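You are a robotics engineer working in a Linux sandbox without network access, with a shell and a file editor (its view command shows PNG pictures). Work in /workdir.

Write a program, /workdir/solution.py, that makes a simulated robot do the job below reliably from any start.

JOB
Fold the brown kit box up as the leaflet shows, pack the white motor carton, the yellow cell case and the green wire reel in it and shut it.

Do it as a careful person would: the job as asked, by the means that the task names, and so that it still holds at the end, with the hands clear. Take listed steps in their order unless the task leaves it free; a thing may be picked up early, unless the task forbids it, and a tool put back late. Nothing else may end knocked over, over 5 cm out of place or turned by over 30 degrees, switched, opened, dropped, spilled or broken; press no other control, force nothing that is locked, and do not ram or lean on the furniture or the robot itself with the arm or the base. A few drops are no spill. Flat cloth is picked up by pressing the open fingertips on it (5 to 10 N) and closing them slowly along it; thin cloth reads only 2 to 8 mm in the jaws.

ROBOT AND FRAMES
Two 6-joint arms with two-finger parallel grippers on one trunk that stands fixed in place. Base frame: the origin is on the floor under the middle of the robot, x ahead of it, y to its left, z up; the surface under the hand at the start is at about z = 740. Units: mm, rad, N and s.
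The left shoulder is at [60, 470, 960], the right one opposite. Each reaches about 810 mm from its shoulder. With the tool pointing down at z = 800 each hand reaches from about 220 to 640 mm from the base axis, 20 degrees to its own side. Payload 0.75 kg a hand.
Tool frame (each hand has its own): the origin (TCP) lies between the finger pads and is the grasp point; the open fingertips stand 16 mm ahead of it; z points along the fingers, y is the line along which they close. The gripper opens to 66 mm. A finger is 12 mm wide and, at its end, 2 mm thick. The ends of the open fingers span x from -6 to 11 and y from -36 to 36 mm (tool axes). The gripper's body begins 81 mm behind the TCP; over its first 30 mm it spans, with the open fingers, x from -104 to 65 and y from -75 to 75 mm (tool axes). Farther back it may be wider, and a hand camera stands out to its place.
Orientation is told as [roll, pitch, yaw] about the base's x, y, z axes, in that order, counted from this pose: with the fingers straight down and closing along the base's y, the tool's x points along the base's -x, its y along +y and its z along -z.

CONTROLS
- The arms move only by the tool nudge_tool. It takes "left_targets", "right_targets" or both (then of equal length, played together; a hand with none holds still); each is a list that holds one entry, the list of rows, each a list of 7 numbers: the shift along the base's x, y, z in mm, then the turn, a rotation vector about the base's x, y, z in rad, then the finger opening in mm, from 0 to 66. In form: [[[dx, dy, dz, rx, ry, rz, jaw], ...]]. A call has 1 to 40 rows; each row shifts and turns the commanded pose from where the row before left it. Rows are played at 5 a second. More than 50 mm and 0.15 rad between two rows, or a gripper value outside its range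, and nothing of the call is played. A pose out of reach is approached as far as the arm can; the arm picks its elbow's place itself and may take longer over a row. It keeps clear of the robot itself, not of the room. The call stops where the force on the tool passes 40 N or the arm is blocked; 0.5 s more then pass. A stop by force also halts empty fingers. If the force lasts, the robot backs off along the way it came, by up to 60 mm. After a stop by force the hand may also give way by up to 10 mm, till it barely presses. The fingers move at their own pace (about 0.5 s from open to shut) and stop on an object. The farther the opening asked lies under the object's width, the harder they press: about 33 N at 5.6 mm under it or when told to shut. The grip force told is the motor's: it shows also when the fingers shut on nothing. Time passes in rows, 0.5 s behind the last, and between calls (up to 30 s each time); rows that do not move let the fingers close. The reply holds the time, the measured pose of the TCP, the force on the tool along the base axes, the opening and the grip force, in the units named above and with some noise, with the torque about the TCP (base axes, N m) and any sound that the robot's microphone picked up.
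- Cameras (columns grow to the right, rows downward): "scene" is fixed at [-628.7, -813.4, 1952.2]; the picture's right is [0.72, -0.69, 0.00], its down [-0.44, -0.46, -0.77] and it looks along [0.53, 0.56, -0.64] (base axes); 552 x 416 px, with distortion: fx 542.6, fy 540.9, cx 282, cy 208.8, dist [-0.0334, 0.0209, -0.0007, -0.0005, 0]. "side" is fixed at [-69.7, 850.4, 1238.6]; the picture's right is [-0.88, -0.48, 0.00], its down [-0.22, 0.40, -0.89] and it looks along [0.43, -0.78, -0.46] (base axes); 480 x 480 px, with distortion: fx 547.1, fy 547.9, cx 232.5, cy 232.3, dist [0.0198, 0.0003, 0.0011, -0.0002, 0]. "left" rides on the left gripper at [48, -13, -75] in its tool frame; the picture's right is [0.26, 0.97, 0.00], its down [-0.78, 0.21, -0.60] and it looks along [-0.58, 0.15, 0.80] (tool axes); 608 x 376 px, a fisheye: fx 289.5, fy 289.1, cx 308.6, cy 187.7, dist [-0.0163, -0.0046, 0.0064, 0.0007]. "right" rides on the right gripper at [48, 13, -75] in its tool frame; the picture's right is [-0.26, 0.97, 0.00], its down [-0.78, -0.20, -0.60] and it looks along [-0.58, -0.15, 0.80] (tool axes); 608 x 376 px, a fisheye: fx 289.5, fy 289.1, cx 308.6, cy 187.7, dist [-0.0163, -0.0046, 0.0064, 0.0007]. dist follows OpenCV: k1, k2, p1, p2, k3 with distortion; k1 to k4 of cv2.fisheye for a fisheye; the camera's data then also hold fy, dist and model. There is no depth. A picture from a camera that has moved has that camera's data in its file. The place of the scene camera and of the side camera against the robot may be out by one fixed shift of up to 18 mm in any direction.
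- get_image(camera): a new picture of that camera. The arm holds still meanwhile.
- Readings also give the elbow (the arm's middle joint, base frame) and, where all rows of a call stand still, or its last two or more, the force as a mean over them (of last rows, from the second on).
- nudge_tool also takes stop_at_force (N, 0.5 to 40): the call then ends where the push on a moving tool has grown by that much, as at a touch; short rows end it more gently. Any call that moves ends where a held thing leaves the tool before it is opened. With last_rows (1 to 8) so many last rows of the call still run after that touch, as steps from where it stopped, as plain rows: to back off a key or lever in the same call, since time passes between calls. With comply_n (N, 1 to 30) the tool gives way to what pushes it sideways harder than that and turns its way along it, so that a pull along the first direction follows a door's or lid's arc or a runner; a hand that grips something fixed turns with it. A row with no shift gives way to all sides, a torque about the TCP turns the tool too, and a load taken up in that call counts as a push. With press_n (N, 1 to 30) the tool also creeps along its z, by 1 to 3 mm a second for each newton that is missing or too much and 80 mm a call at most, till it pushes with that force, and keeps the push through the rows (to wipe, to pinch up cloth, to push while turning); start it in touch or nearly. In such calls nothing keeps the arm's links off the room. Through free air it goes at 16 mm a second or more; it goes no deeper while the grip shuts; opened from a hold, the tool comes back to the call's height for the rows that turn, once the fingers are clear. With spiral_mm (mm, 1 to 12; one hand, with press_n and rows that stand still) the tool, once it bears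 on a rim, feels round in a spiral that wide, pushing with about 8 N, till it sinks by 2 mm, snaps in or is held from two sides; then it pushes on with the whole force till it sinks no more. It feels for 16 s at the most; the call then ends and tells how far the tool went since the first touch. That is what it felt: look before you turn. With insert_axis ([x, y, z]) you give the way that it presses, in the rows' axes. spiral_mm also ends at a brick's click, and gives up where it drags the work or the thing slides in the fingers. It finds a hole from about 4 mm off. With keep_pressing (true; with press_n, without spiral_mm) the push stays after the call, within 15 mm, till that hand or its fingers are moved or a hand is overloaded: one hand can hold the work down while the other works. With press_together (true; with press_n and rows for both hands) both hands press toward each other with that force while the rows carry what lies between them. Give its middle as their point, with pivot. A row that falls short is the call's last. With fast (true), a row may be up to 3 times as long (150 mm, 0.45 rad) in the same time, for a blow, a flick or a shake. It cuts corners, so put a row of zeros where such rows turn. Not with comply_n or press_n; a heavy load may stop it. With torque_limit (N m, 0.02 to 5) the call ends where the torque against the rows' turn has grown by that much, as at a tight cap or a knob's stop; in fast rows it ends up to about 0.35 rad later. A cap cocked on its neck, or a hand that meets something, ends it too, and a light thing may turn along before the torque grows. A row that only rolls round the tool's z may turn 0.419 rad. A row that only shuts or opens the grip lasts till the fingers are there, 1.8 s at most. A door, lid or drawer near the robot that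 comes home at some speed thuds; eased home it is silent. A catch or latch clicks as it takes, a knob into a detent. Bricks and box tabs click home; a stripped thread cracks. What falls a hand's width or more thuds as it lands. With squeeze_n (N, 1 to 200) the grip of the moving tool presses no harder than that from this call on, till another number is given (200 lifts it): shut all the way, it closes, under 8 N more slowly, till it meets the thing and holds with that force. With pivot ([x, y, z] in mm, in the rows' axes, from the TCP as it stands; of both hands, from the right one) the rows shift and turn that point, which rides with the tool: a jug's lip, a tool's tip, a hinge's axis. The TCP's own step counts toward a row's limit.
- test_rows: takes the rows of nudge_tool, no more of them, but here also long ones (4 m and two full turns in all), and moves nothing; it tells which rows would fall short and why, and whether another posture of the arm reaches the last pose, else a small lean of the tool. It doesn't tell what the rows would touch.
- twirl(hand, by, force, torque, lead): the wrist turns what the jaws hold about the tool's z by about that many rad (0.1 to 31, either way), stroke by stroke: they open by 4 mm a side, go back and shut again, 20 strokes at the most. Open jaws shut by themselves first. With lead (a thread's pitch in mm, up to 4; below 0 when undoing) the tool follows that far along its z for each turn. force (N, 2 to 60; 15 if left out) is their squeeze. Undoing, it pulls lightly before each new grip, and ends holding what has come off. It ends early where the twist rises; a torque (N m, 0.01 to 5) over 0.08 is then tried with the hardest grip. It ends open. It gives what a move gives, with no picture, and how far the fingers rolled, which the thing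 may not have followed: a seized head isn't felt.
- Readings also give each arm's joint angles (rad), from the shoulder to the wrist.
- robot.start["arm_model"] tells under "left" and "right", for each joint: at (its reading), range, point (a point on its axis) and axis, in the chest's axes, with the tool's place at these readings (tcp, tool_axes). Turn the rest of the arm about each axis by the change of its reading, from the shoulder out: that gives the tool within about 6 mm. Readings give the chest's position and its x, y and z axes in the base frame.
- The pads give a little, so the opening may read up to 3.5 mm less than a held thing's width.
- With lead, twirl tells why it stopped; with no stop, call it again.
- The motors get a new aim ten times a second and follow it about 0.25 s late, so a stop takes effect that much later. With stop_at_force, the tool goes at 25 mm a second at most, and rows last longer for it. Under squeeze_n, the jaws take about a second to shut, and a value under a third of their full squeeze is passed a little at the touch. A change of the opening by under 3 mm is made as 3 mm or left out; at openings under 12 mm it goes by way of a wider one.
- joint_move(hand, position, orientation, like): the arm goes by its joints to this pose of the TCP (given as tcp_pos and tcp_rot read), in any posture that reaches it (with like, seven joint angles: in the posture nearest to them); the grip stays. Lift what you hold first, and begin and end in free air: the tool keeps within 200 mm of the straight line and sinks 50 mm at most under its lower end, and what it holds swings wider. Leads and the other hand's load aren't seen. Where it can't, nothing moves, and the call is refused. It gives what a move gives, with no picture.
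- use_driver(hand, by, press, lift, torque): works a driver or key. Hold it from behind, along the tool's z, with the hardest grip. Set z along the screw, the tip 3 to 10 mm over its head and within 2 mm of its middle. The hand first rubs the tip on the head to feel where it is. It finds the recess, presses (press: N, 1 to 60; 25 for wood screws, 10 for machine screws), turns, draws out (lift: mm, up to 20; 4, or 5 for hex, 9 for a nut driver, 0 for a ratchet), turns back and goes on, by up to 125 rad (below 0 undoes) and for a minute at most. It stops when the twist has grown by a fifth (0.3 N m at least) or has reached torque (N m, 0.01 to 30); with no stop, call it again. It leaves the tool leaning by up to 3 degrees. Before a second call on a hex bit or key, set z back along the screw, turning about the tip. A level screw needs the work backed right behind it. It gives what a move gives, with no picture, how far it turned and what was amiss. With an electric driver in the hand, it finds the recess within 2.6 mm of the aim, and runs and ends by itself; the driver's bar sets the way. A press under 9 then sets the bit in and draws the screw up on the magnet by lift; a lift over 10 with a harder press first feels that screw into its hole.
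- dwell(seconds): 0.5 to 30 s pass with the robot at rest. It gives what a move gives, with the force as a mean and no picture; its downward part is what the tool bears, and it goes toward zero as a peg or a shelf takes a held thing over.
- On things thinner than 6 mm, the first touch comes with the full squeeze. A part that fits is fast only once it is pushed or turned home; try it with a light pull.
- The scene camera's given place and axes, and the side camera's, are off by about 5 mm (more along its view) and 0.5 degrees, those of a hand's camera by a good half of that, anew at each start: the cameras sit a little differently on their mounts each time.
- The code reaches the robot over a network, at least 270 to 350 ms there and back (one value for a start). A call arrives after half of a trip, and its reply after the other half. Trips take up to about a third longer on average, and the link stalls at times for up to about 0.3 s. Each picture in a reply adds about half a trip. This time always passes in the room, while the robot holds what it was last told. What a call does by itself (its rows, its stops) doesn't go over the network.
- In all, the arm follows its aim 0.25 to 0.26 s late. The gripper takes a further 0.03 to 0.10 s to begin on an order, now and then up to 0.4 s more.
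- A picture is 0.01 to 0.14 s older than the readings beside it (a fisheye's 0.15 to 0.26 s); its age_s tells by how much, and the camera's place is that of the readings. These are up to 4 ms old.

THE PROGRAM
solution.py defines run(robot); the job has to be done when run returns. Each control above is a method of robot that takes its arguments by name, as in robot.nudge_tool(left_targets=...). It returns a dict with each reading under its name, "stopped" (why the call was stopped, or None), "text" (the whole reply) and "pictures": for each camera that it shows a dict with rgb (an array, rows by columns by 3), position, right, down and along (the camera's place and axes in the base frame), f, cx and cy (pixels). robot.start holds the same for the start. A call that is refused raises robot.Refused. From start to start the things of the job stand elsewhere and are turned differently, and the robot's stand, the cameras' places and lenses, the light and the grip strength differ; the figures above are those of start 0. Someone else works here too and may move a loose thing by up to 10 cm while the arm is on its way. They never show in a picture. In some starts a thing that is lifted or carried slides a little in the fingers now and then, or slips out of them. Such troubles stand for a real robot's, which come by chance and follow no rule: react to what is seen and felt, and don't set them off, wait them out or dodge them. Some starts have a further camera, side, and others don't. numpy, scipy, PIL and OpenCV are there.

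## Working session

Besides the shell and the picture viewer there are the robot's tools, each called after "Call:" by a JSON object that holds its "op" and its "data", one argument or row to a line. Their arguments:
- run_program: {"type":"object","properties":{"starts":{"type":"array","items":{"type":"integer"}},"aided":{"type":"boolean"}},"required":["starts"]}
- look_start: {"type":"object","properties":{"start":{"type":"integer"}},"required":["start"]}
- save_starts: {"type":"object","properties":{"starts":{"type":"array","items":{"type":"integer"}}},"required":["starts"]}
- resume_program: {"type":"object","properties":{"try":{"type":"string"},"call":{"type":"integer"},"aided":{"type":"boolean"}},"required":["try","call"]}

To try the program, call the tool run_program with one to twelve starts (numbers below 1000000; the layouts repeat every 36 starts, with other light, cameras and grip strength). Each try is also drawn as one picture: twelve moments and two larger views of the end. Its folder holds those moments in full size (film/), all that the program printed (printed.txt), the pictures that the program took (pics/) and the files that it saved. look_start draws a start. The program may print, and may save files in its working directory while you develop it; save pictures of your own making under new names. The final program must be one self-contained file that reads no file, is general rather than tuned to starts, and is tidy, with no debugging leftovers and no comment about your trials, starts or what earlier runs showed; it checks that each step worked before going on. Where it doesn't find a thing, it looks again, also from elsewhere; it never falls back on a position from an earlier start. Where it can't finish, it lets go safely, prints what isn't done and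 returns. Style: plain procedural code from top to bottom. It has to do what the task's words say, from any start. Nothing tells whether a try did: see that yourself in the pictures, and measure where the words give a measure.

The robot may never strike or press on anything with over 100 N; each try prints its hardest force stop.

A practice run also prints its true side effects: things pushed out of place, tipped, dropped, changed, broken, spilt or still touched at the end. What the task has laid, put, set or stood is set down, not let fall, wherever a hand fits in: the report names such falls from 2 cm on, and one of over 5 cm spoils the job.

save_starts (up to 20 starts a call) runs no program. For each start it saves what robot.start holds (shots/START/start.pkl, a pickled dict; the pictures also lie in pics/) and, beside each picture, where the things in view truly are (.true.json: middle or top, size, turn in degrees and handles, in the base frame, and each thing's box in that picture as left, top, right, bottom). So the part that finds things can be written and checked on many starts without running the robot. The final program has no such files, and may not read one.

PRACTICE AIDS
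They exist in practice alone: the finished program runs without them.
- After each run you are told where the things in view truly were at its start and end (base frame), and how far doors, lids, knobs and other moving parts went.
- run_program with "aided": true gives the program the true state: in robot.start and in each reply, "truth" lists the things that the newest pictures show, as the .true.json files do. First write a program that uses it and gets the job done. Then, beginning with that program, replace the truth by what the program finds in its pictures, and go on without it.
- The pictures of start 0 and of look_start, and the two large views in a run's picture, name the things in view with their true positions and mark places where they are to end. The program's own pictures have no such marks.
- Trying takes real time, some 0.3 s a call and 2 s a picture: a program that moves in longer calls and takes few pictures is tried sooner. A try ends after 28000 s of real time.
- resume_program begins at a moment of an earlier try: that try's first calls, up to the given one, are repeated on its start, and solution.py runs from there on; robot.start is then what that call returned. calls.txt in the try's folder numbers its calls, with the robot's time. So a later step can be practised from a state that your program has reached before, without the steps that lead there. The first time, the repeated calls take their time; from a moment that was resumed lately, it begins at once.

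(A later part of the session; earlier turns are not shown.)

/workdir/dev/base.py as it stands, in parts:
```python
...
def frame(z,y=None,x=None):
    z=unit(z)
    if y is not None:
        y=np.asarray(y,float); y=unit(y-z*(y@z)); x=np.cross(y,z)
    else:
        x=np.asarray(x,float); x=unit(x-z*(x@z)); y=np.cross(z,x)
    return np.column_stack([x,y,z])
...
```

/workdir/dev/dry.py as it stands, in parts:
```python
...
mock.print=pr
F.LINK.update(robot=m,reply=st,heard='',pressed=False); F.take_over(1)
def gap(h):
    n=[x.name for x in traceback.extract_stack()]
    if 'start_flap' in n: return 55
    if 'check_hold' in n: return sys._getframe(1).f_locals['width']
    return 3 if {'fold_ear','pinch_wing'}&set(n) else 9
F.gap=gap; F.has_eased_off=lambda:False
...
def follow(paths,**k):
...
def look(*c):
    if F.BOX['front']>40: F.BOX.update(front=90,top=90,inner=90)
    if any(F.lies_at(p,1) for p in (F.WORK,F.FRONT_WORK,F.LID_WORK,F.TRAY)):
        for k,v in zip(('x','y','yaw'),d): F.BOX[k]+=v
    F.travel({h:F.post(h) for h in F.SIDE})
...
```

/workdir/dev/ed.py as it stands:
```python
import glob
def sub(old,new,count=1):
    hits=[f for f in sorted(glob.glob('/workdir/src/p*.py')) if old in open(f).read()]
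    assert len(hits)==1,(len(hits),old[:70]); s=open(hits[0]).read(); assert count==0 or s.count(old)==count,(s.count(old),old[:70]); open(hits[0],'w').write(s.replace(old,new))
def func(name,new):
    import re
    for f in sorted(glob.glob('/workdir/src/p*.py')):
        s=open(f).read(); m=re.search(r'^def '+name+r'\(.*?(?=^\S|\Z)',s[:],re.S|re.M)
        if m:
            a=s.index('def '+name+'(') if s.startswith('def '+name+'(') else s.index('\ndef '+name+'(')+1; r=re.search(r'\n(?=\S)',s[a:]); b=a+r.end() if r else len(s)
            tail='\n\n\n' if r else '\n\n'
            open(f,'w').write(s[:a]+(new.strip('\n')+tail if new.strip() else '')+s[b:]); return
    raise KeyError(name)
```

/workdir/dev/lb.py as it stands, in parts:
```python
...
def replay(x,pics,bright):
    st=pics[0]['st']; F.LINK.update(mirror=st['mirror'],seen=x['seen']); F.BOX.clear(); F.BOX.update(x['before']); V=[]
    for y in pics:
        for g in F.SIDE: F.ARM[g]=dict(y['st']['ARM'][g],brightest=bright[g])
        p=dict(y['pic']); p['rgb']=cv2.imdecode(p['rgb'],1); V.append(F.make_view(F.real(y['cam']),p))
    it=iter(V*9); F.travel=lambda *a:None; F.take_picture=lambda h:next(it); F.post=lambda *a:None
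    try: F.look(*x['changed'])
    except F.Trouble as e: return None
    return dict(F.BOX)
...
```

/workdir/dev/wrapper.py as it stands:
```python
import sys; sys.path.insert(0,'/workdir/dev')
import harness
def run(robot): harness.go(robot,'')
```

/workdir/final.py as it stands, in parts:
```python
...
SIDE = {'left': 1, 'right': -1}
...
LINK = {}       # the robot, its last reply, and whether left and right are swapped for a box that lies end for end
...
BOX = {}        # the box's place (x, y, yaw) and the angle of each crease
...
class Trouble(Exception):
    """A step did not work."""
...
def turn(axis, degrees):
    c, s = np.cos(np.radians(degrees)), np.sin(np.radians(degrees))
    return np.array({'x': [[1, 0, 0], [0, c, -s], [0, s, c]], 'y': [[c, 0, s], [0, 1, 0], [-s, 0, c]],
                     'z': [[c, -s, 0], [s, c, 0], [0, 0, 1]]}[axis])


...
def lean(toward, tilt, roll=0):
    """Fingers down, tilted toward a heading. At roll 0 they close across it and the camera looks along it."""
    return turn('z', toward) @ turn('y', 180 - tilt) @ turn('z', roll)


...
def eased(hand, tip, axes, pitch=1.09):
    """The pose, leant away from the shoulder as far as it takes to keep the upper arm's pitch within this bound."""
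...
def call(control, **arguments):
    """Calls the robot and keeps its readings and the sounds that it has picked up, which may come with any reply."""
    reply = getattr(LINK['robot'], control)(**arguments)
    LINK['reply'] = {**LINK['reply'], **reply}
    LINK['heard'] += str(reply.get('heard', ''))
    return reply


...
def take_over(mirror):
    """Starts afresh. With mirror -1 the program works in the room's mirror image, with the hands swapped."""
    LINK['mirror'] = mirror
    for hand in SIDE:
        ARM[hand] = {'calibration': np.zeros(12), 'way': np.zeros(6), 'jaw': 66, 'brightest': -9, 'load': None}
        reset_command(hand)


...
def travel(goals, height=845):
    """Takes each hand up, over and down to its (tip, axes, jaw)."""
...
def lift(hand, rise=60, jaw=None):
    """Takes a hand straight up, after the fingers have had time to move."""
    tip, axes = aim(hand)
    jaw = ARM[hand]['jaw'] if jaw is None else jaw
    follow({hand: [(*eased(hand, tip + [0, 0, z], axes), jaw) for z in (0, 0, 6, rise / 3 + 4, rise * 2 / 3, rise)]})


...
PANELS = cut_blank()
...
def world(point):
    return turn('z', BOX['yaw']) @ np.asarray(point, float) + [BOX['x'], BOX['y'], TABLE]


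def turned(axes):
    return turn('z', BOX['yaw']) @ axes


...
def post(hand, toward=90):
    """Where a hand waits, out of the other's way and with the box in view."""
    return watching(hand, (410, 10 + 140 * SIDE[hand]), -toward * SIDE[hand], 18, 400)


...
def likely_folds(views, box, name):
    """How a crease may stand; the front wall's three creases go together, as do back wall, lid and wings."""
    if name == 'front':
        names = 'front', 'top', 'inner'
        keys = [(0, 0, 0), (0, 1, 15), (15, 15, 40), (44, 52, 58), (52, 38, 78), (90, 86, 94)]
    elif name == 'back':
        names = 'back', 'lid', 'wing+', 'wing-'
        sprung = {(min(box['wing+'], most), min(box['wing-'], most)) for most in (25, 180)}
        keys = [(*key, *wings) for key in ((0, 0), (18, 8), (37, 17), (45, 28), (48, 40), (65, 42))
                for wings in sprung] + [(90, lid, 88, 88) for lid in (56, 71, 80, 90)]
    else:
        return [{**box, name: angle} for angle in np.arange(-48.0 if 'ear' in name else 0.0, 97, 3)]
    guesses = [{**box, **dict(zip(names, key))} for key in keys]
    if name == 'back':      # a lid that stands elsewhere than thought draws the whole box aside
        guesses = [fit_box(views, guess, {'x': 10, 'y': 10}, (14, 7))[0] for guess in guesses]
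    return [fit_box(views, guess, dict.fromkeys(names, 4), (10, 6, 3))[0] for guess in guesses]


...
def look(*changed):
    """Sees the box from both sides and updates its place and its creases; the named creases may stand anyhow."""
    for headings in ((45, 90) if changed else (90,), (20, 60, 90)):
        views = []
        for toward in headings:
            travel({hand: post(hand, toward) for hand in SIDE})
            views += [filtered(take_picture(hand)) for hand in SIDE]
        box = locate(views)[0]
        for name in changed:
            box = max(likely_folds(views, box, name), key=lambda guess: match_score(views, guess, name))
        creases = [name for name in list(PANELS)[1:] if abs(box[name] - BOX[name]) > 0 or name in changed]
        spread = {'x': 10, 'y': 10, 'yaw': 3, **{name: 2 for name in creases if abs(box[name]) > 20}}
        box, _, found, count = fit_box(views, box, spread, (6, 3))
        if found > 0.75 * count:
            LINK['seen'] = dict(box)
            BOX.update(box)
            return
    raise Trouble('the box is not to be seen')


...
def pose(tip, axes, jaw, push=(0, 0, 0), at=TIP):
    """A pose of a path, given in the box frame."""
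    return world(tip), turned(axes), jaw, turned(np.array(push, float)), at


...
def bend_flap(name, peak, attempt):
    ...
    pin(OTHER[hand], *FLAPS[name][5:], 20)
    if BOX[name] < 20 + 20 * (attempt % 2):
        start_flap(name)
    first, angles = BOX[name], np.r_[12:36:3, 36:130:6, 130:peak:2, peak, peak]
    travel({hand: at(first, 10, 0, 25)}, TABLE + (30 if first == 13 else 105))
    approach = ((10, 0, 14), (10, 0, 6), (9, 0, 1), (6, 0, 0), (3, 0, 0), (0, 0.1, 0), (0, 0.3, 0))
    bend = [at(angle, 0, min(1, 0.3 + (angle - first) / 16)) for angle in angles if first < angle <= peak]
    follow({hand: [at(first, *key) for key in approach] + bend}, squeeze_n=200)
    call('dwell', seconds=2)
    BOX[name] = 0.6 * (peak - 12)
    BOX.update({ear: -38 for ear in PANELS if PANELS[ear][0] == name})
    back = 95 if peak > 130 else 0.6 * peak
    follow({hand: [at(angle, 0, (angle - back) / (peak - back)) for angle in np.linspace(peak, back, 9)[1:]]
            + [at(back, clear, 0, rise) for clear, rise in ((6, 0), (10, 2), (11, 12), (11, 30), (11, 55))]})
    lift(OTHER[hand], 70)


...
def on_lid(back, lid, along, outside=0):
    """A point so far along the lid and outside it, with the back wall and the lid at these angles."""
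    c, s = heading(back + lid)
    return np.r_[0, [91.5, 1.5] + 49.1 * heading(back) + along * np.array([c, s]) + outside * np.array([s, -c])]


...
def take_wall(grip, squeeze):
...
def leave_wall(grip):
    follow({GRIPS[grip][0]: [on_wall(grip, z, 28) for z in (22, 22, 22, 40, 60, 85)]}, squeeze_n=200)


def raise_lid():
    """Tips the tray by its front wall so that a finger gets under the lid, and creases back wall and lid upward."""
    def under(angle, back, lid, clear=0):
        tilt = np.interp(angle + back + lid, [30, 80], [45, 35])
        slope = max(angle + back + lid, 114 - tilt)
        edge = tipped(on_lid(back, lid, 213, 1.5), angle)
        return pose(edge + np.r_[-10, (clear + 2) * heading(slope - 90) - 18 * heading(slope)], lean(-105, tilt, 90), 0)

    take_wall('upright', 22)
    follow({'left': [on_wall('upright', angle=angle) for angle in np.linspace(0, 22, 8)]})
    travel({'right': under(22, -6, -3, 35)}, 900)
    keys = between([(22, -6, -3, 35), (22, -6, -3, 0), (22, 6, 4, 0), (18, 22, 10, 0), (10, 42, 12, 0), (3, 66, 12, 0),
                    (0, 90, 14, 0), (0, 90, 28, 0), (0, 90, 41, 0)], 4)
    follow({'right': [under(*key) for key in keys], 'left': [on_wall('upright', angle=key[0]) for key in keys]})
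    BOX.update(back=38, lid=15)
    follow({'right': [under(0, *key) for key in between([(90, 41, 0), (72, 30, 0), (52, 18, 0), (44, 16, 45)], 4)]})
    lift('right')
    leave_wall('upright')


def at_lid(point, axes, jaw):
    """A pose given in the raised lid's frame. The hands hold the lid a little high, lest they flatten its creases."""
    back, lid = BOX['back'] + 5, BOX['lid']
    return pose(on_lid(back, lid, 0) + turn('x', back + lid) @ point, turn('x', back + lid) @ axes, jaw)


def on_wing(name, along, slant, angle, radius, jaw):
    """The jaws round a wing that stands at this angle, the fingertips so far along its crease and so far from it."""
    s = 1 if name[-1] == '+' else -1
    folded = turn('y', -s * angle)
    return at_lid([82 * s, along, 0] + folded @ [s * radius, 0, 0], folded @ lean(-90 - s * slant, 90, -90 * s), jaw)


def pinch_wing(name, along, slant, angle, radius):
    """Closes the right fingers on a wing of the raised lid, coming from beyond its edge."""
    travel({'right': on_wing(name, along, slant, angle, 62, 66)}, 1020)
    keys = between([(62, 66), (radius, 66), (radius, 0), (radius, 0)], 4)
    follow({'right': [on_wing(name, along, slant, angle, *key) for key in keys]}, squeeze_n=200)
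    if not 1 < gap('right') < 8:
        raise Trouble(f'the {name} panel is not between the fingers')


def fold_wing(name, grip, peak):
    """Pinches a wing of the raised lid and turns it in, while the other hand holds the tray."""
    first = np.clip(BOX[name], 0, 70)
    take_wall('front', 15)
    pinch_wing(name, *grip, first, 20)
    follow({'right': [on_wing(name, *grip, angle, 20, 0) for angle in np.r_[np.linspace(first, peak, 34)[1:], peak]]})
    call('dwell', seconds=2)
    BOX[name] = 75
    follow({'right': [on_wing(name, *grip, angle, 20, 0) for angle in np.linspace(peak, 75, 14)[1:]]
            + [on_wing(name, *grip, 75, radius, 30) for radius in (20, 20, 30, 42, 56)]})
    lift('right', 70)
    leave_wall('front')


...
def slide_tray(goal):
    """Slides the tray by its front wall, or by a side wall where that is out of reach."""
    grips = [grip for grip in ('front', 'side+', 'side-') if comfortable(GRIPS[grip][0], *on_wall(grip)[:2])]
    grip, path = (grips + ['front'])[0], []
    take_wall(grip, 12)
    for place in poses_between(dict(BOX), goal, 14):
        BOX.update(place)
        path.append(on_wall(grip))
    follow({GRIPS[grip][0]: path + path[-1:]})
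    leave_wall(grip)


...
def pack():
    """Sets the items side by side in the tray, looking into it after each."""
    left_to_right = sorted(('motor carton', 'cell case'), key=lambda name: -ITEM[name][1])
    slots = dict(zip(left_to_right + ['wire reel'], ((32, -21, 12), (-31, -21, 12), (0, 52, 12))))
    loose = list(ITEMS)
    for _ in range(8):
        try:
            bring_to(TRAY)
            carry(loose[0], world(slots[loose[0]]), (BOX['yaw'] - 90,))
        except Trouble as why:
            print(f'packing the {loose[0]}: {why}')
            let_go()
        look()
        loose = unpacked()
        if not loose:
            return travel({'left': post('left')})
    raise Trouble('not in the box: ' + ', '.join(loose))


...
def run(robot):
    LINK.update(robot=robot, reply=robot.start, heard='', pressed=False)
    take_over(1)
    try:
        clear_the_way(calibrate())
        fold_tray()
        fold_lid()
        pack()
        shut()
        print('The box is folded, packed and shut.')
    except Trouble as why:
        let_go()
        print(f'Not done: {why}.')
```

View /workdir/m.png

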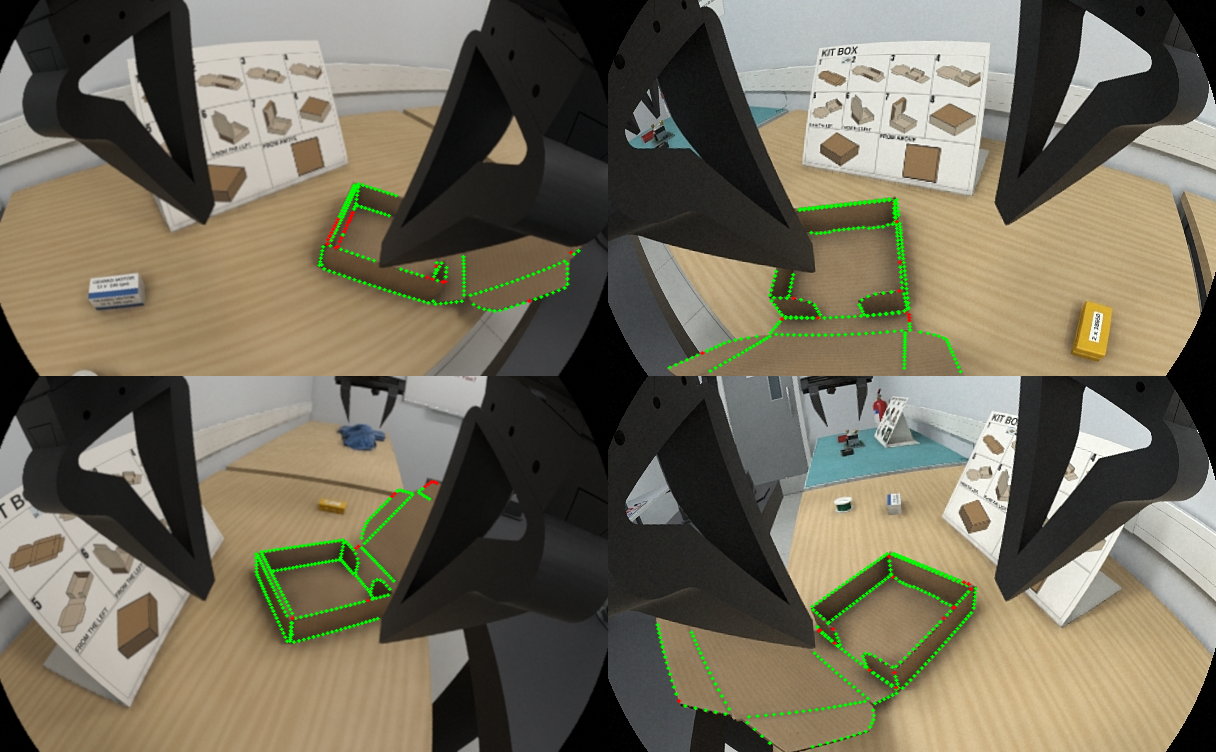

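```bash
cd /workdir/dev; cat > /tmp/e.py <<'E'
from ed import *
sub("""        keys = [(*key, *wings) for key in ((0, 0), (18, 8), (37, 17), (45, 28), (48, 40), (65, 42))
                for wings in sprung] + [(90, lid, 88, 88) for lid in (56, 71, 80, 90)]
""","""        keys = [(*key, *wings) for key in ((0, 0), (18, 8), (31, 12), (38, 14), (45, 28), (48, 40), (65, 42))
                for wings in sprung] + [(90, lid, 88, 88) for lid in (56, 71, 80, 90) if LINK['packed']]
""")
sub("""        creases = [name for name in list(PANELS)[1:] if abs(box[name] - BOX[name]) > 0 or name in changed]
""","""        creases = [name for name in list(PANELS)[1:] if box[name] != BOX[name] or name in (*changed, 'back')]
""")
sub("heard='', pressed=False)","heard='', packed=False, pressed=False)")
sub("""        if not loose:
            return travel({'left': post('left')})
""","""        if not loose:
            LINK['packed'] = True
            return travel({'left': post('left')})
""")
func('pin','''
def pin(hand, spot, leaning, force, level=3):
    """Holds the box down with shut fingertips, on a face that lies so high."""
    axes = eased(hand, world([*spot, level]), turned(lean(*leaning)))[1]
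    keys = (11, 0), (4, 0), (0, 0), (0, 4), (0, 8), (0, force), (0, force)
    travel({hand: (world([*spot, level + 22]), axes, 0)})
    follow({hand: [(world([*spot, level + z]), axes, 0, (0, 0, -push)) for z, push in keys]}, squeeze_n=200)
''')
func('at_lid','''
def at_lid(point, axes, jaw):
    """A pose given in the raised lid's frame."""
    raised = turn('x', BOX['back'] + BOX['lid'])
    return pose(on_lid(BOX['back'], BOX['lid'], 0) + raised @ point, raised @ axes, jaw)
''')
func('pinch_wing','''
def pinch_wing(name, along, slant, angle, radius):
    """Closes the right fingers on a wing, coming from beyond its edge, and holds the lid a little higher."""
    travel({'right': on_wing(name, along, slant, angle, 62, 66)}, 1020)
    path = [on_wing(name, along, slant, angle, far, 66) for far in np.linspace(62, radius, 6)]
    BOX['back'] += 5    # pulled the other way, its creases would flatten
    path += [on_wing(name, along, slant, angle, radius, jaw) for jaw in (60, 50, 35, 18, 0, 0, 0, 0, 0)]
    follow({'right': path}, squeeze_n=200)
    if not 1 < gap('right') < 8:
        raise Trouble(f'the {name} panel is not between the fingers')
''')
sub("""while the other hand holds the tray.\"\"\"
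    first = np.clip(BOX[name], 0, 70)
    take_wall('front', 15)
""","""while the other hand bears on the front wall.\"\"\"
    first = np.clip(BOX[name], 0, 70)
    pin('left', (40, -86), (180, 25, -90), 14, 53)
""")
sub("""    lift('right', 70)
    leave_wall('front')
""","""    for hand in SIDE:
        lift(hand, 70)
""")
sub("""    \"\"\"Slides the tray by its front wall, or by a side wall where that is out of reach.\"\"\"
    grips = [grip for grip in ('front', 'side+', 'side-') if""","""    \"\"\"Slides the tray by a wall within reach; by the front wall last, as each squeeze loosens its tabs a little.\"\"\"
    grips = [grip for grip in ('side+', 'side-', 'front') if""")
sub("""    BOX.update(back=38, lid=15)
""","""    call('dwell', seconds=2)
    BOX.update(back=38, lid=15)
""")
E
PYTHONPATH=. python /tmp/e.py; sed -i "s/heard='',pressed=False/heard='',packed=False,pressed=False/g" dry.py dry2.py harness.py; sed -i "s/F.LINK.update(mirror=st\['mirror'\],seen=x\['seen'\])/F.LINK.update(mirror=st['mirror'],seen=x['seen'],packed=x['true']['wing-']>60 and x['changed']==('back',))/" lb.py
sed -i "s/    if F.BOX\['front'\]>40: F.BOX.update(front=90,top=90,inner=90)/    if F.BOX['front']>40: F.BOX.update(front=90,top=90,inner=90)\n    if 20<F.BOX['back']<60: F.BOX.update(back=36,lid=13)/" dry.py dry2.py
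L=1 python dry.py 2>&1 | tail -30; python dry2.py 40 fold_lid pack
```

```text
sliding the box into place: the wall is not between the fingers
sliding the box into place: the wall is not between the fingers
sliding the box into place: the wall is not between the fingers
sliding the box into place: the wall is not between the fingers
folding the wing+ panel: sliding the box into place did not work
sliding the box into place: the wall is not between the fingers
sliding the box into place: the wall is not between the fingers
sliding the box into place: the wall is not between the fingers
sliding the box into place: the wall is not between the fingers
sliding the box into place: the wall is not between the fingers
sliding the box into place: the wall is not between the fingers
folding the wing+ panel: sliding the box into place did not work
Traceback (most recent call last):
  File "/workdir/dev/dry.py", line 40, in <module>
    F.LINK['seen']=dict(F.BOX); F.look(); (F.BOX.update(F.WORK,**{k:90 for k in F.BOX if k.startswith(("side","front","top","inner","back ear"))}) if os.environ.get("L") else F.fold_tray()); F.fold_lid(); os.environ.get("L") and sys.exit(); F.pack(); F.shut(); print('ok',m.n,'calls',round(m.t))
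                                                                                                                                                                                               ~~~~~~~~~~^^
  File "/workdir/final.py", line 1516, in fold_lid
    wing('wing+', (135, 32))
    ~~~~^^^^^^^^^^^^^^^^^^^^
  File "/workdir/final.py", line 1512, in wing
    fold(LID_WORK, f'folding the {name} panel', lambda: BOX[name] > 66,
    ~~~~^^^^^^^^^^^^^^^^^^^^^^^^^^^^^^^^^^^^^^^^^^^^^^^^^^^^^^^^^^^^^^^
  File "/workdir/final.py", line 1482, in fold
    work(what, done, lambda attempt: bring_to(place, 7 if attempt else 10) or step(attempt), changed, tries)
    ~~~~^^^^^^^^^^^^^^^^^^^^^^^^^^^^^^^^^^^^^^^^^^^^^^^^^^^^^^^^^^^^^^^^^^^^^^^^^^^^^^^^^^^^^^^^^^^^^^^^^^^^
  File "/workdir/final.py", line 1467, in work
    raise Trouble(f'{what} did not work')
final.Trouble: folding the wing+ panel did not work
sliding the box into place: the wall is not between the fingers
sliding the box into place: the wall is not between the fingers
sliding the box into place: the wall is not between the fingers
sliding the box into place: the wall is not between the fingers
sliding the box into place: the wall is not between the fingers
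sliding the box into place: the wall is not between the fingers
folding the wing+ panel: sliding the box into place did not work
sliding the box into place: the wall is not between the fingers
sliding the box into place: the wall is not between the fingers
sliding the box into place: the wall is not between the fingers
sliding the box into place: the wall is not between the fingers
sliding the box into place: the wall is not between the fingers
sliding the box into place: the wall is not between the fingers
folding the wing+ panel: sliding the box into place did not work
sliding the box into place: the wall is not between the fingers
sliding the box into place: the wall is not between the fingers
sliding the box into place: the wall is not between the fingers
sliding the box into place: the wall is not between the fingers
sliding the box into place: the wall is not between the fingers
sliding the box into place: the wall is not between the fingers
folding the wing+ panel: sliding the box into place did not work
sliding the box into place: the wall is not between the fingers
sliding the box into place: the wall is not between the fingers
sliding the box into place: the wall is not between the fingers
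sliding the box into place: the wall is not between the fingers
sliding the box into place: the wall is not between the fingers
sliding the box into place: the wall is not between the fingers
folding the wing+ panel: sliding the box into place did not work
0 folding the wing+ panel did not work
sliding the box into place: the wall is not between the fingers
sliding the box into place: the wall is not between the fingers
sliding the box into place: the wall is not between the fingers
sliding the box into place: the wall is not between the fingers
sliding the box into place: the wall is not between the fingers
sliding the box into place: the wall is not between the fingers
folding the wing+ panel: sliding the box into place did not work
sliding the box into place: the wall is not between the fingers
sliding the box into place: the wall is not between the fingers
sliding the box into place: the wall is not between the fingers
sliding the box into place: the wall is not between the fingers
sliding the box into place: the wall is not between the fingers
sliding the box into place: the wall is not between the fingers
folding the wing+ panel: sliding the box into place did not work
sliding the box into place: the wall is not between the fingers
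sliding the box into place: the wall is not between the fingers
sliding the box into place: the wall is not between the fingers
sliding the box into place: the wall is not between the fingers
sliding the box into place: the wall is not between the fingers
sliding the box into place: the wall is not between the fingers
folding the wing+ panel: sliding the box into place did not work
sliding the box into place: the wall is not between the fingers
sliding the box into place: the wall is not between the fingers
sliding the box into place: the wall is not between the fingers
sliding the box into place: the wall is not between the fingers
sliding the box into place: the wall is not between the fingers
sliding the box into place: the wall is not between the fingers
folding the wing+ panel: sliding the box into place did not work
1 folding the wing+ panel did not work
sliding the box into place: the wall is not between the fingers
sliding the box into place: the wall is not between the fingers
sliding the box into place: the wall is not between the fingers
sliding the box into place: the wall is not between the fingers
sliding the box into place: the wall is not between the fingers
sliding the box into place: the wall is not between the fingers
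folding the wing+ panel: sliding the box into place did not work
sliding the box into place: the wall is not between the fingers
sliding the box into place: the wall is not between the fingers
sliding the box into place: the wall is not between the fingers
sliding the box into place: the wall is not between the fingers
sliding the box into place: the wall is not between the fingers
sliding the box into place: the wall is not between the fingers
folding the wing+ panel: sliding the box into place did not work
sliding the box into place: the wall is not between the fingers
sliding the box into place: the wall is not between the fingers
sliding the box into place: the wall is not between the fingers
sliding the box into place: the wall is not between the fingers
sliding the box into place: the wall is not between the fingers
sliding the box into place: the wall is not between the fingers
folding the wing+ panel: sliding the box into place did not work
sliding the box into place: the wall is not between the fingers
sliding the box into place: the wall is not between the fingers
sliding the box into place: the wall is not between the fingers
sliding the box into place: the wall is not between the fingers
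sliding the box into place: the wall is not between the fingers
sliding the box into place: the wall is not between the fingers
folding the wing+ panel: sliding the box into place did not work
2 folding the wing+ panel did not work
sliding the box into place: the wall is not between the fingers
sliding the box into place: the wall is not between the fingers
sliding the box into place: the wall is not between the fingers
sliding the box into place: the wall is not between the fingers
sliding the box into place: the wall is not between the fingers
sliding the box into place: the wall is not between the fingers
folding the wing+ panel: sliding the box into place did not work
sliding the box into place: the wall is not between the fingers
sliding the box into place: the wall is not between the fingers
sliding the box into place: the wall is not between the fingers
sliding the box into place: the wall is not between the fingers
sliding the box into place: the wall is not between the fingers
sliding the box into place: the wall is not between the fingers
folding the wing+ panel: sliding the box into place did not work
sliding the box into place: the wall is not between the fingers
sliding the box into place: the wall is not between the fingers
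sliding the box into place: the wall is not between the fingers
sliding the box into place: the wall is not between the fingers
sliding the box into place: the wall is not between the fingers
sliding the box into place: the wall is not between the fingers
folding the wing+ panel: sliding the box into place did not work
sliding the box into place: the wall is not between the fingers
sliding the box into place: the wall is not between the fingers
sliding the box into place: the wall is not between the fingers
sliding the box into place: the wall is not between the fingers
sliding the box into place: the wall is not between the fingers
sliding the box into place: the wall is not between the fingers
folding the wing+ panel: sliding the box into place did not work
3 folding the wing+ panel did not work
sliding the box into place: the wall is not between the fingers
sliding the box into place: the wall is not between the fingers
sliding the box into place: the wall is not between the fingers
sliding the box into place: the wall is not between the fingers
sliding the box into place: the wall is not between the fingers
sliding the box into place: the wall is not between the fingers
folding the wing+ panel: sliding the box into place did not work
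sliding the box into place: the wall is not between the fingers
sliding the box into place: the wall is not between the fingers
sliding the box into place: the wall is not between the fingers
sliding the box into place: the wall is not between the fingers
sliding the box into place: the wall is not between the fingers
sliding the box into place: the wall is not between the fingers
folding the wing+ panel: sliding the box into place did not work
sliding the box into place: the wall is not between the fingers
sliding the box into place: the wall is not between the fingers
sliding the box into place: the wall is not between the fingers
sliding the box into place: the wall is not between the fingers
sliding the box into place: the wall is not between the fingers
sliding the box into place: the wall is not between the fingers
folding the wing+ panel: sliding the box into place did not work
sliding the box into place: the wall is not between the fingers
sliding the box into place: the wall is not between the fingers
sliding the box into place: the wall is not between the fingers
sliding the box into place: the wall is not between the fingers
sliding the box into place: the wall is not between the fingers
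sliding the box into place: the wall is not between the fingers
folding the wing+ panel: sliding the box into place did not work
4 folding the wing+ panel did not work
sliding the box into place: the wall is not between the fingers
sliding the box into place: the wall is not between the fingers
sliding the box into place: the wall is not between the fingers
sliding the box into place: the wall is not between the fingers
sliding the box into place: the wall is not between the fingers
sliding the box into place: the wall is not between the fingers
folding the wing+ panel: sliding the box into place did not work
sliding the box into place: the wall is not between the fingers
sliding the box into place: the wall is not between the fingers
sliding the box into place: the wall is not between the fingers
sliding the box into place: the wall is not between the fingers
sliding the box into place: the wall is not between the fingers
sliding the box into place: the wall is not between the fingers
folding the wing+ panel: sliding the box into place did not work
sliding the box into place: the wall is not between the fingers
sliding the box into place: the wall is not between the fingers
sliding the box into place: the wall is not between the fingers
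sliding the box into place: the wall is not between the fingers
sliding the box into place: the wall is not between the fingers
sliding the box into place: the wall is not between the fingers
folding the wing+ panel: sliding the box into place did not work
sliding the box into place: the wall is not between the fingers
sliding the box into place: the wall is not between the fingers
sliding the box into place: the wall is not between the fingers
sliding the box into place: the wall is not between the fingers
sliding the box into place: the wall is not between the fingers
sliding the box into place: the wall is not between the fingers
folding the wing+ panel: sliding the box into place did not work
5 folding the wing+ panel did not work
sliding the box into place: the wall is not between the fingers
sliding the box into place: the wall is not between the fingers
sliding the box into place: the wall is not between the fingers
sliding the box into place: the wall is not between the fingers
sliding the box into place: the wall is not between the fingers
sliding the box into place: the wall is not between the fingers
folding the wing+ panel: sliding the box into place did not work
sliding the box into place: the wall is not between the fingers
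sliding the box into place: the wall is not between the fingers
sliding the box into place: the wall is not between the fingers
sliding the box into place: the wall is not between the fingers
sliding the box into place: the wall is not between the fingers
sliding the box into place: the wall is not between the fingers
folding the wing+ panel: sliding the box into place did not work
sliding the box into place: the wall is not between the fingers
sliding the box into place: the wall is not between the fingers
sliding the box into place: the wall is not between the fingers
sliding the box into place: the wall is not between the fingers
sliding the box into place: the wall is not between the fingers
sliding the box into place: the wall is not between the fingers
folding the wing+ panel: sliding the box into place did not work
sliding the box into place: the wall is not between the fingers
sliding the box into place: the wall is not between the fingers
sliding the box into place: the wall is not between the fingers
sliding the box into place: the wall is not between the fingers
sliding the box into place: the wall is not between the fingers
sliding the box into place: the wall is not between the fingers
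folding the wing+ panel: sliding the box into place did not work
< truncated lines 233-954 >
...o place: the wall is not between the fingers
sliding the box into place: the wall is not between the fingers
sliding the box into place: the wall is not between the fingers
folding the wing+ panel: sliding the box into place did not work
31 folding the wing+ panel did not work
sliding the box into place: the wall is not between the fingers
sliding the box into place: the wall is not between the fingers
sliding the box into place: the wall is not between the fingers
sliding the box into place: the wall is not between the fingers
sliding the box into place: the wall is not between the fingers
sliding the box into place: the wall is not between the fingers
folding the wing+ panel: sliding the box into place did not work
sliding the box into place: the wall is not between the fingers
sliding the box into place: the wall is not between the fingers
sliding the box into place: the wall is not between the fingers
sliding the box into place: the wall is not between the fingers
sliding the box into place: the wall is not between the fingers
sliding the box into place: the wall is not between the fingers
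folding the wing+ panel: sliding the box into place did not work
sliding the box into place: the wall is not between the fingers
sliding the box into place: the wall is not between the fingers
sliding the box into place: the wall is not between the fingers
sliding the box into place: the wall is not between the fingers
sliding the box into place: the wall is not between the fingers
sliding the box into place: the wall is not between the fingers
folding the wing+ panel: sliding the box into place did not work
sliding the box into place: the wall is not between the fingers
sliding the box into place: the wall is not between the fingers
sliding the box into place: the wall is not between the fingers
sliding the box into place: the wall is not between the fingers
sliding the box into place: the wall is not between the fingers
sliding the box into place: the wall is not between the fingers
folding the wing+ panel: sliding the box into place did not work
32 folding the wing+ panel did not work
sliding the box into place: the wall is not between the fingers
sliding the box into place: the wall is not between the fingers
sliding the box into place: the wall is not between the fingers
sliding the box into place: the wall is not between the fingers
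sliding the box into place: the wall is not between the fingers
sliding the box into place: the wall is not between the fingers
folding the wing+ panel: sliding the box into place did not work
sliding the box into place: the wall is not between the fingers
sliding the box into place: the wall is not between the fingers
sliding the box into place: the wall is not between the fingers
sliding the box into place: the wall is not between the fingers
sliding the box into place: the wall is not between the fingers
sliding the box into place: the wall is not between the fingers
folding the wing+ panel: sliding the box into place did not work
sliding the box into place: the wall is not between the fingers
sliding the box into place: the wall is not between the fingers
sliding the box into place: the wall is not between the fingers
sliding the box into place: the wall is not between the fingers
sliding the box into place: the wall is not between the fingers
sliding the box into place: the wall is not between the fingers
folding the wing+ panel: sliding the box into place did not work
sliding the box into place: the wall is not between the fingers
sliding the box into place: the wall is not between the fingers
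sliding the box into place: the wall is not between the fingers
sliding the box into place: the wall is not between the fingers
sliding the box into place: the wall is not between the fingers
sliding the box into place: the wall is not between the fingers
folding the wing+ panel: sliding the box into place did not work
33 folding the wing+ panel did not work
sliding the box into place: the wall is not between the fingers
sliding the box into place: the wall is not between the fingers
sliding the box into place: the wall is not between the fingers
sliding the box into place: the wall is not between the fingers
sliding the box into place: the wall is not between the fingers
sliding the box into place: the wall is not between the fingers
folding the wing+ panel: sliding the box into place did not work
sliding the box into place: the wall is not between the fingers
sliding the box into place: the wall is not between the fingers
sliding the box into place: the wall is not between the fingers
sliding the box into place: the wall is not between the fingers
sliding the box into place: the wall is not between the fingers
sliding the box into place: the wall is not between the fingers
folding the wing+ panel: sliding the box into place did not work
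sliding the box into place: the wall is not between the fingers
sliding the box into place: the wall is not between the fingers
sliding the box into place: the wall is not between the fingers
sliding the box into place: the wall is not between the fingers
sliding the box into place: the wall is not between the fingers
sliding the box into place: the wall is not between the fingers
folding the wing+ panel: sliding the box into place did not work
sliding the box into place: the wall is not between the fingers
sliding the box into place: the wall is not between the fingers
sliding the box into place: the wall is not between the fingers
sliding the box into place: the wall is not between the fingers
sliding the box into place: the wall is not between the fingers
sliding the box into place: the wall is not between the fingers
folding the wing+ panel: sliding the box into place did not work
34 folding the wing+ panel did not work
sliding the box into place: the wall is not between the fingers
sliding the box into place: the wall is not between the fingers
sliding the box into place: the wall is not between the fingers
sliding the box into place: the wall is not between the fingers
sliding the box into place: the wall is not between the fingers
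sliding the box into place: the wall is not between the fingers
folding the wing+ panel: sliding the box into place did not work
sliding the box into place: the wall is not between the fingers
sliding the box into place: the wall is not between the fingers
sliding the box into place: the wall is not between the fingers
sliding the box into place: the wall is not between the fingers
sliding the box into place: the wall is not between the fingers
sliding the box into place: the wall is not between the fingers
folding the wing+ panel: sliding the box into place did not work
sliding the box into place: the wall is not between the fingers
sliding the box into place: the wall is not between the fingers
sliding the box into place: the wall is not between the fingers
sliding the box into place: the wall is not between the fingers
sliding the box into place: the wall is not between the fingers
sliding the box into place: the wall is not between the fingers
folding the wing+ panel: sliding the box into place did not work
sliding the box into place: the wall is not between the fingers
sliding the box into place: the wall is not between the fingers
sliding the box into place: the wall is not between the fingers
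sliding the box into place: the wall is not between the fingers
sliding the box into place: the wall is not between the fingers
sliding the box into place: the wall is not between the fingers
folding the wing+ panel: sliding the box into place did not work
35 folding the wing+ panel did not work
sliding the box into place: the wall is not between the fingers
sliding the box into place: the wall is not between the fingers
sliding the box into place: the wall is not between the fingers
sliding the box into place: the wall is not between the fingers
sliding the box into place: the wall is not between the fingers
sliding the box into place: the wall is not between the fingers
folding the wing+ panel: sliding the box into place did not work
sliding the box into place: the wall is not between the fingers
sliding the box into place: the wall is not between the fingers
sliding the box into place: the wall is not between the fingers
sliding the box into place: the wall is not between the fingers
sliding the box into place: the wall is not between the fingers
sliding the box into place: the wall is not between the fingers
folding the wing+ panel: sliding the box into place did not work
sliding the box into place: the wall is not between the fingers
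sliding the box into place: the wall is not between the fingers
sliding the box into place: the wall is not between the fingers
sliding the box into place: the wall is not between the fingers
sliding the box into place: the wall is not between the fingers
sliding the box into place: the wall is not between the fingers
folding the wing+ panel: sliding the box into place did not work
sliding the box into place: the wall is not between the fingers
sliding the box into place: the wall is not between the fingers
sliding the box into place: the wall is not between the fingers
sliding the box into place: the wall is not between the fingers
sliding the box into place: the wall is not between the fingers
sliding the box into place: the wall is not between the fingers
folding the wing+ panel: sliding the box into place did not work
36 folding the wing+ panel did not work
sliding the box into place: the wall is not between the fingers
sliding the box into place: the wall is not between the fingers
sliding the box into place: the wall is not between the fingers
sliding the box into place: the wall is not between the fingers
sliding the box into place: the wall is not between the fingers
sliding the box into place: the wall is not between the fingers
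folding the wing+ panel: sliding the box into place did not work
sliding the box into place: the wall is not between the fingers
sliding the box into place: the wall is not between the fingers
sliding the box into place: the wall is not between the fingers
sliding the box into place: the wall is not between the fingers
sliding the box into place: the wall is not between the fingers
sliding the box into place: the wall is not between the fingers
folding the wing+ panel: sliding the box into place did not work
sliding the box into place: the wall is not between the fingers
sliding the box into place: the wall is not between the fingers
sliding the box into place: the wall is not between the fingers
sliding the box into place: the wall is not between the fingers
sliding the box into place: the wall is not between the fingers
sliding the box into place: the wall is not between the fingers
folding the wing+ panel: sliding the box into place did not work
sliding the box into place: the wall is not between the fingers
sliding the box into place: the wall is not between the fingers
sliding the box into place: the wall is not between the fingers
sliding the box into place: the wall is not between the fingers
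sliding the box into place: the wall is not between the fingers
sliding the box into place: the wall is not between the fingers
folding the wing+ panel: sliding the box into place did not work
37 folding the wing+ panel did not work
sliding the box into place: the wall is not between the fingers
sliding the box into place: the wall is not between the fingers
sliding the box into place: the wall is not between the fingers
sliding the box into place: the wall is not between the fingers
sliding the box into place: the wall is not between the fingers
sliding the box into place: the wall is not between the fingers
folding the wing+ panel: sliding the box into place did not work
sliding the box into place: the wall is not between the fingers
sliding the box into place: the wall is not between the fingers
sliding the box into place: the wall is not between the fingers
sliding the box into place: the wall is not between the fingers
sliding the box into place: the wall is not between the fingers
sliding the box into place: the wall is not between the fingers
folding the wing+ panel: sliding the box into place did not work
sliding the box into place: the wall is not between the fingers
sliding the box into place: the wall is not between the fingers
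sliding the box into place: the wall is not between the fingers
sliding the box into place: the wall is not between the fingers
sliding the box into place: the wall is not between the fingers
sliding the box into place: the wall is not between the fingers
folding the wing+ panel: sliding the box into place did not work
sliding the box into place: the wall is not between the fingers
sliding the box into place: the wall is not between the fingers
sliding the box into place: the wall is not between the fingers
sliding the box into place: the wall is not between the fingers
sliding the box into place: the wall is not between the fingers
sliding the box into place: the wall is not between the fingers
folding the wing+ panel: sliding the box into place did not work
38 folding the wing+ panel did not work
sliding the box into place: the wall is not between the fingers
sliding the box into place: the wall is not between the fingers
sliding the box into place: the wall is not between the fingers
sliding the box into place: the wall is not between the fingers
sliding the box into place: the wall is not between the fingers
sliding the box into place: the wall is not between the fingers
folding the wing+ panel: sliding the box into place did not work
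sliding the box into place: the wall is not between the fingers
sliding the box into place: the wall is not between the fingers
sliding the box into place: the wall is not between the fingers
sliding the box into place: the wall is not between the fingers
sliding the box into place: the wall is not between the fingers
sliding the box into place: the wall is not between the fingers
folding the wing+ panel: sliding the box into place did not work
sliding the box into place: the wall is not between the fingers
sliding the box into place: the wall is not between the fingers
sliding the box into place: the wall is not between the fingers
sliding the box into place: the wall is not between the fingers
sliding the box into place: the wall is not between the fingers
sliding the box into place: the wall is not between the fingers
folding the wing+ panel: sliding the box into place did not work
sliding the box into place: the wall is not between the fingers
sliding the box into place: the wall is not between the fingers
sliding the box into place: the wall is not between the fingers
sliding the box into place: the wall is not between the fingers
sliding the box into place: the wall is not between the fingers
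sliding the box into place: the wall is not between the fingers
folding the wing+ panel: sliding the box into place did not work
39 folding the wing+ panel did not work
```

```bash
cd /workdir/dev; python - <<'E'
for f in ('dry.py','dry2.py'):
    s=open(f).read()
    s=s.replace("    n=[x.name for x in traceback.extract_stack()]\n","    n=[x.name for x in traceback.extract_stack()]\n    if n[-2]=='take_wall': return sys._getframe(1).f_locals['thickness']\n"); open(f,'w').write(s)
E
L=1 python dry.py 2>&1 | uniq -c | tail -12; python dry2.py 40 fold_lid pack 2>&1 | sort | uniq -c | head -20
```

```text
      1 fold_wing 1188 ['box 8 right rail flap']
      1 fold_lid_flap 1207 ['box 1 left rail flap']
      1 fold_wing 1188 ['box 9 right eye flap']
      1 fold_lid_flap  l            reach     min 1 under 2: 6/40  under 0: 0 [-0.8 -1.   1. ]
```

```bash
cd /workdir; cp dev/wrapper.py solution.py
```

```text
(no output)
```

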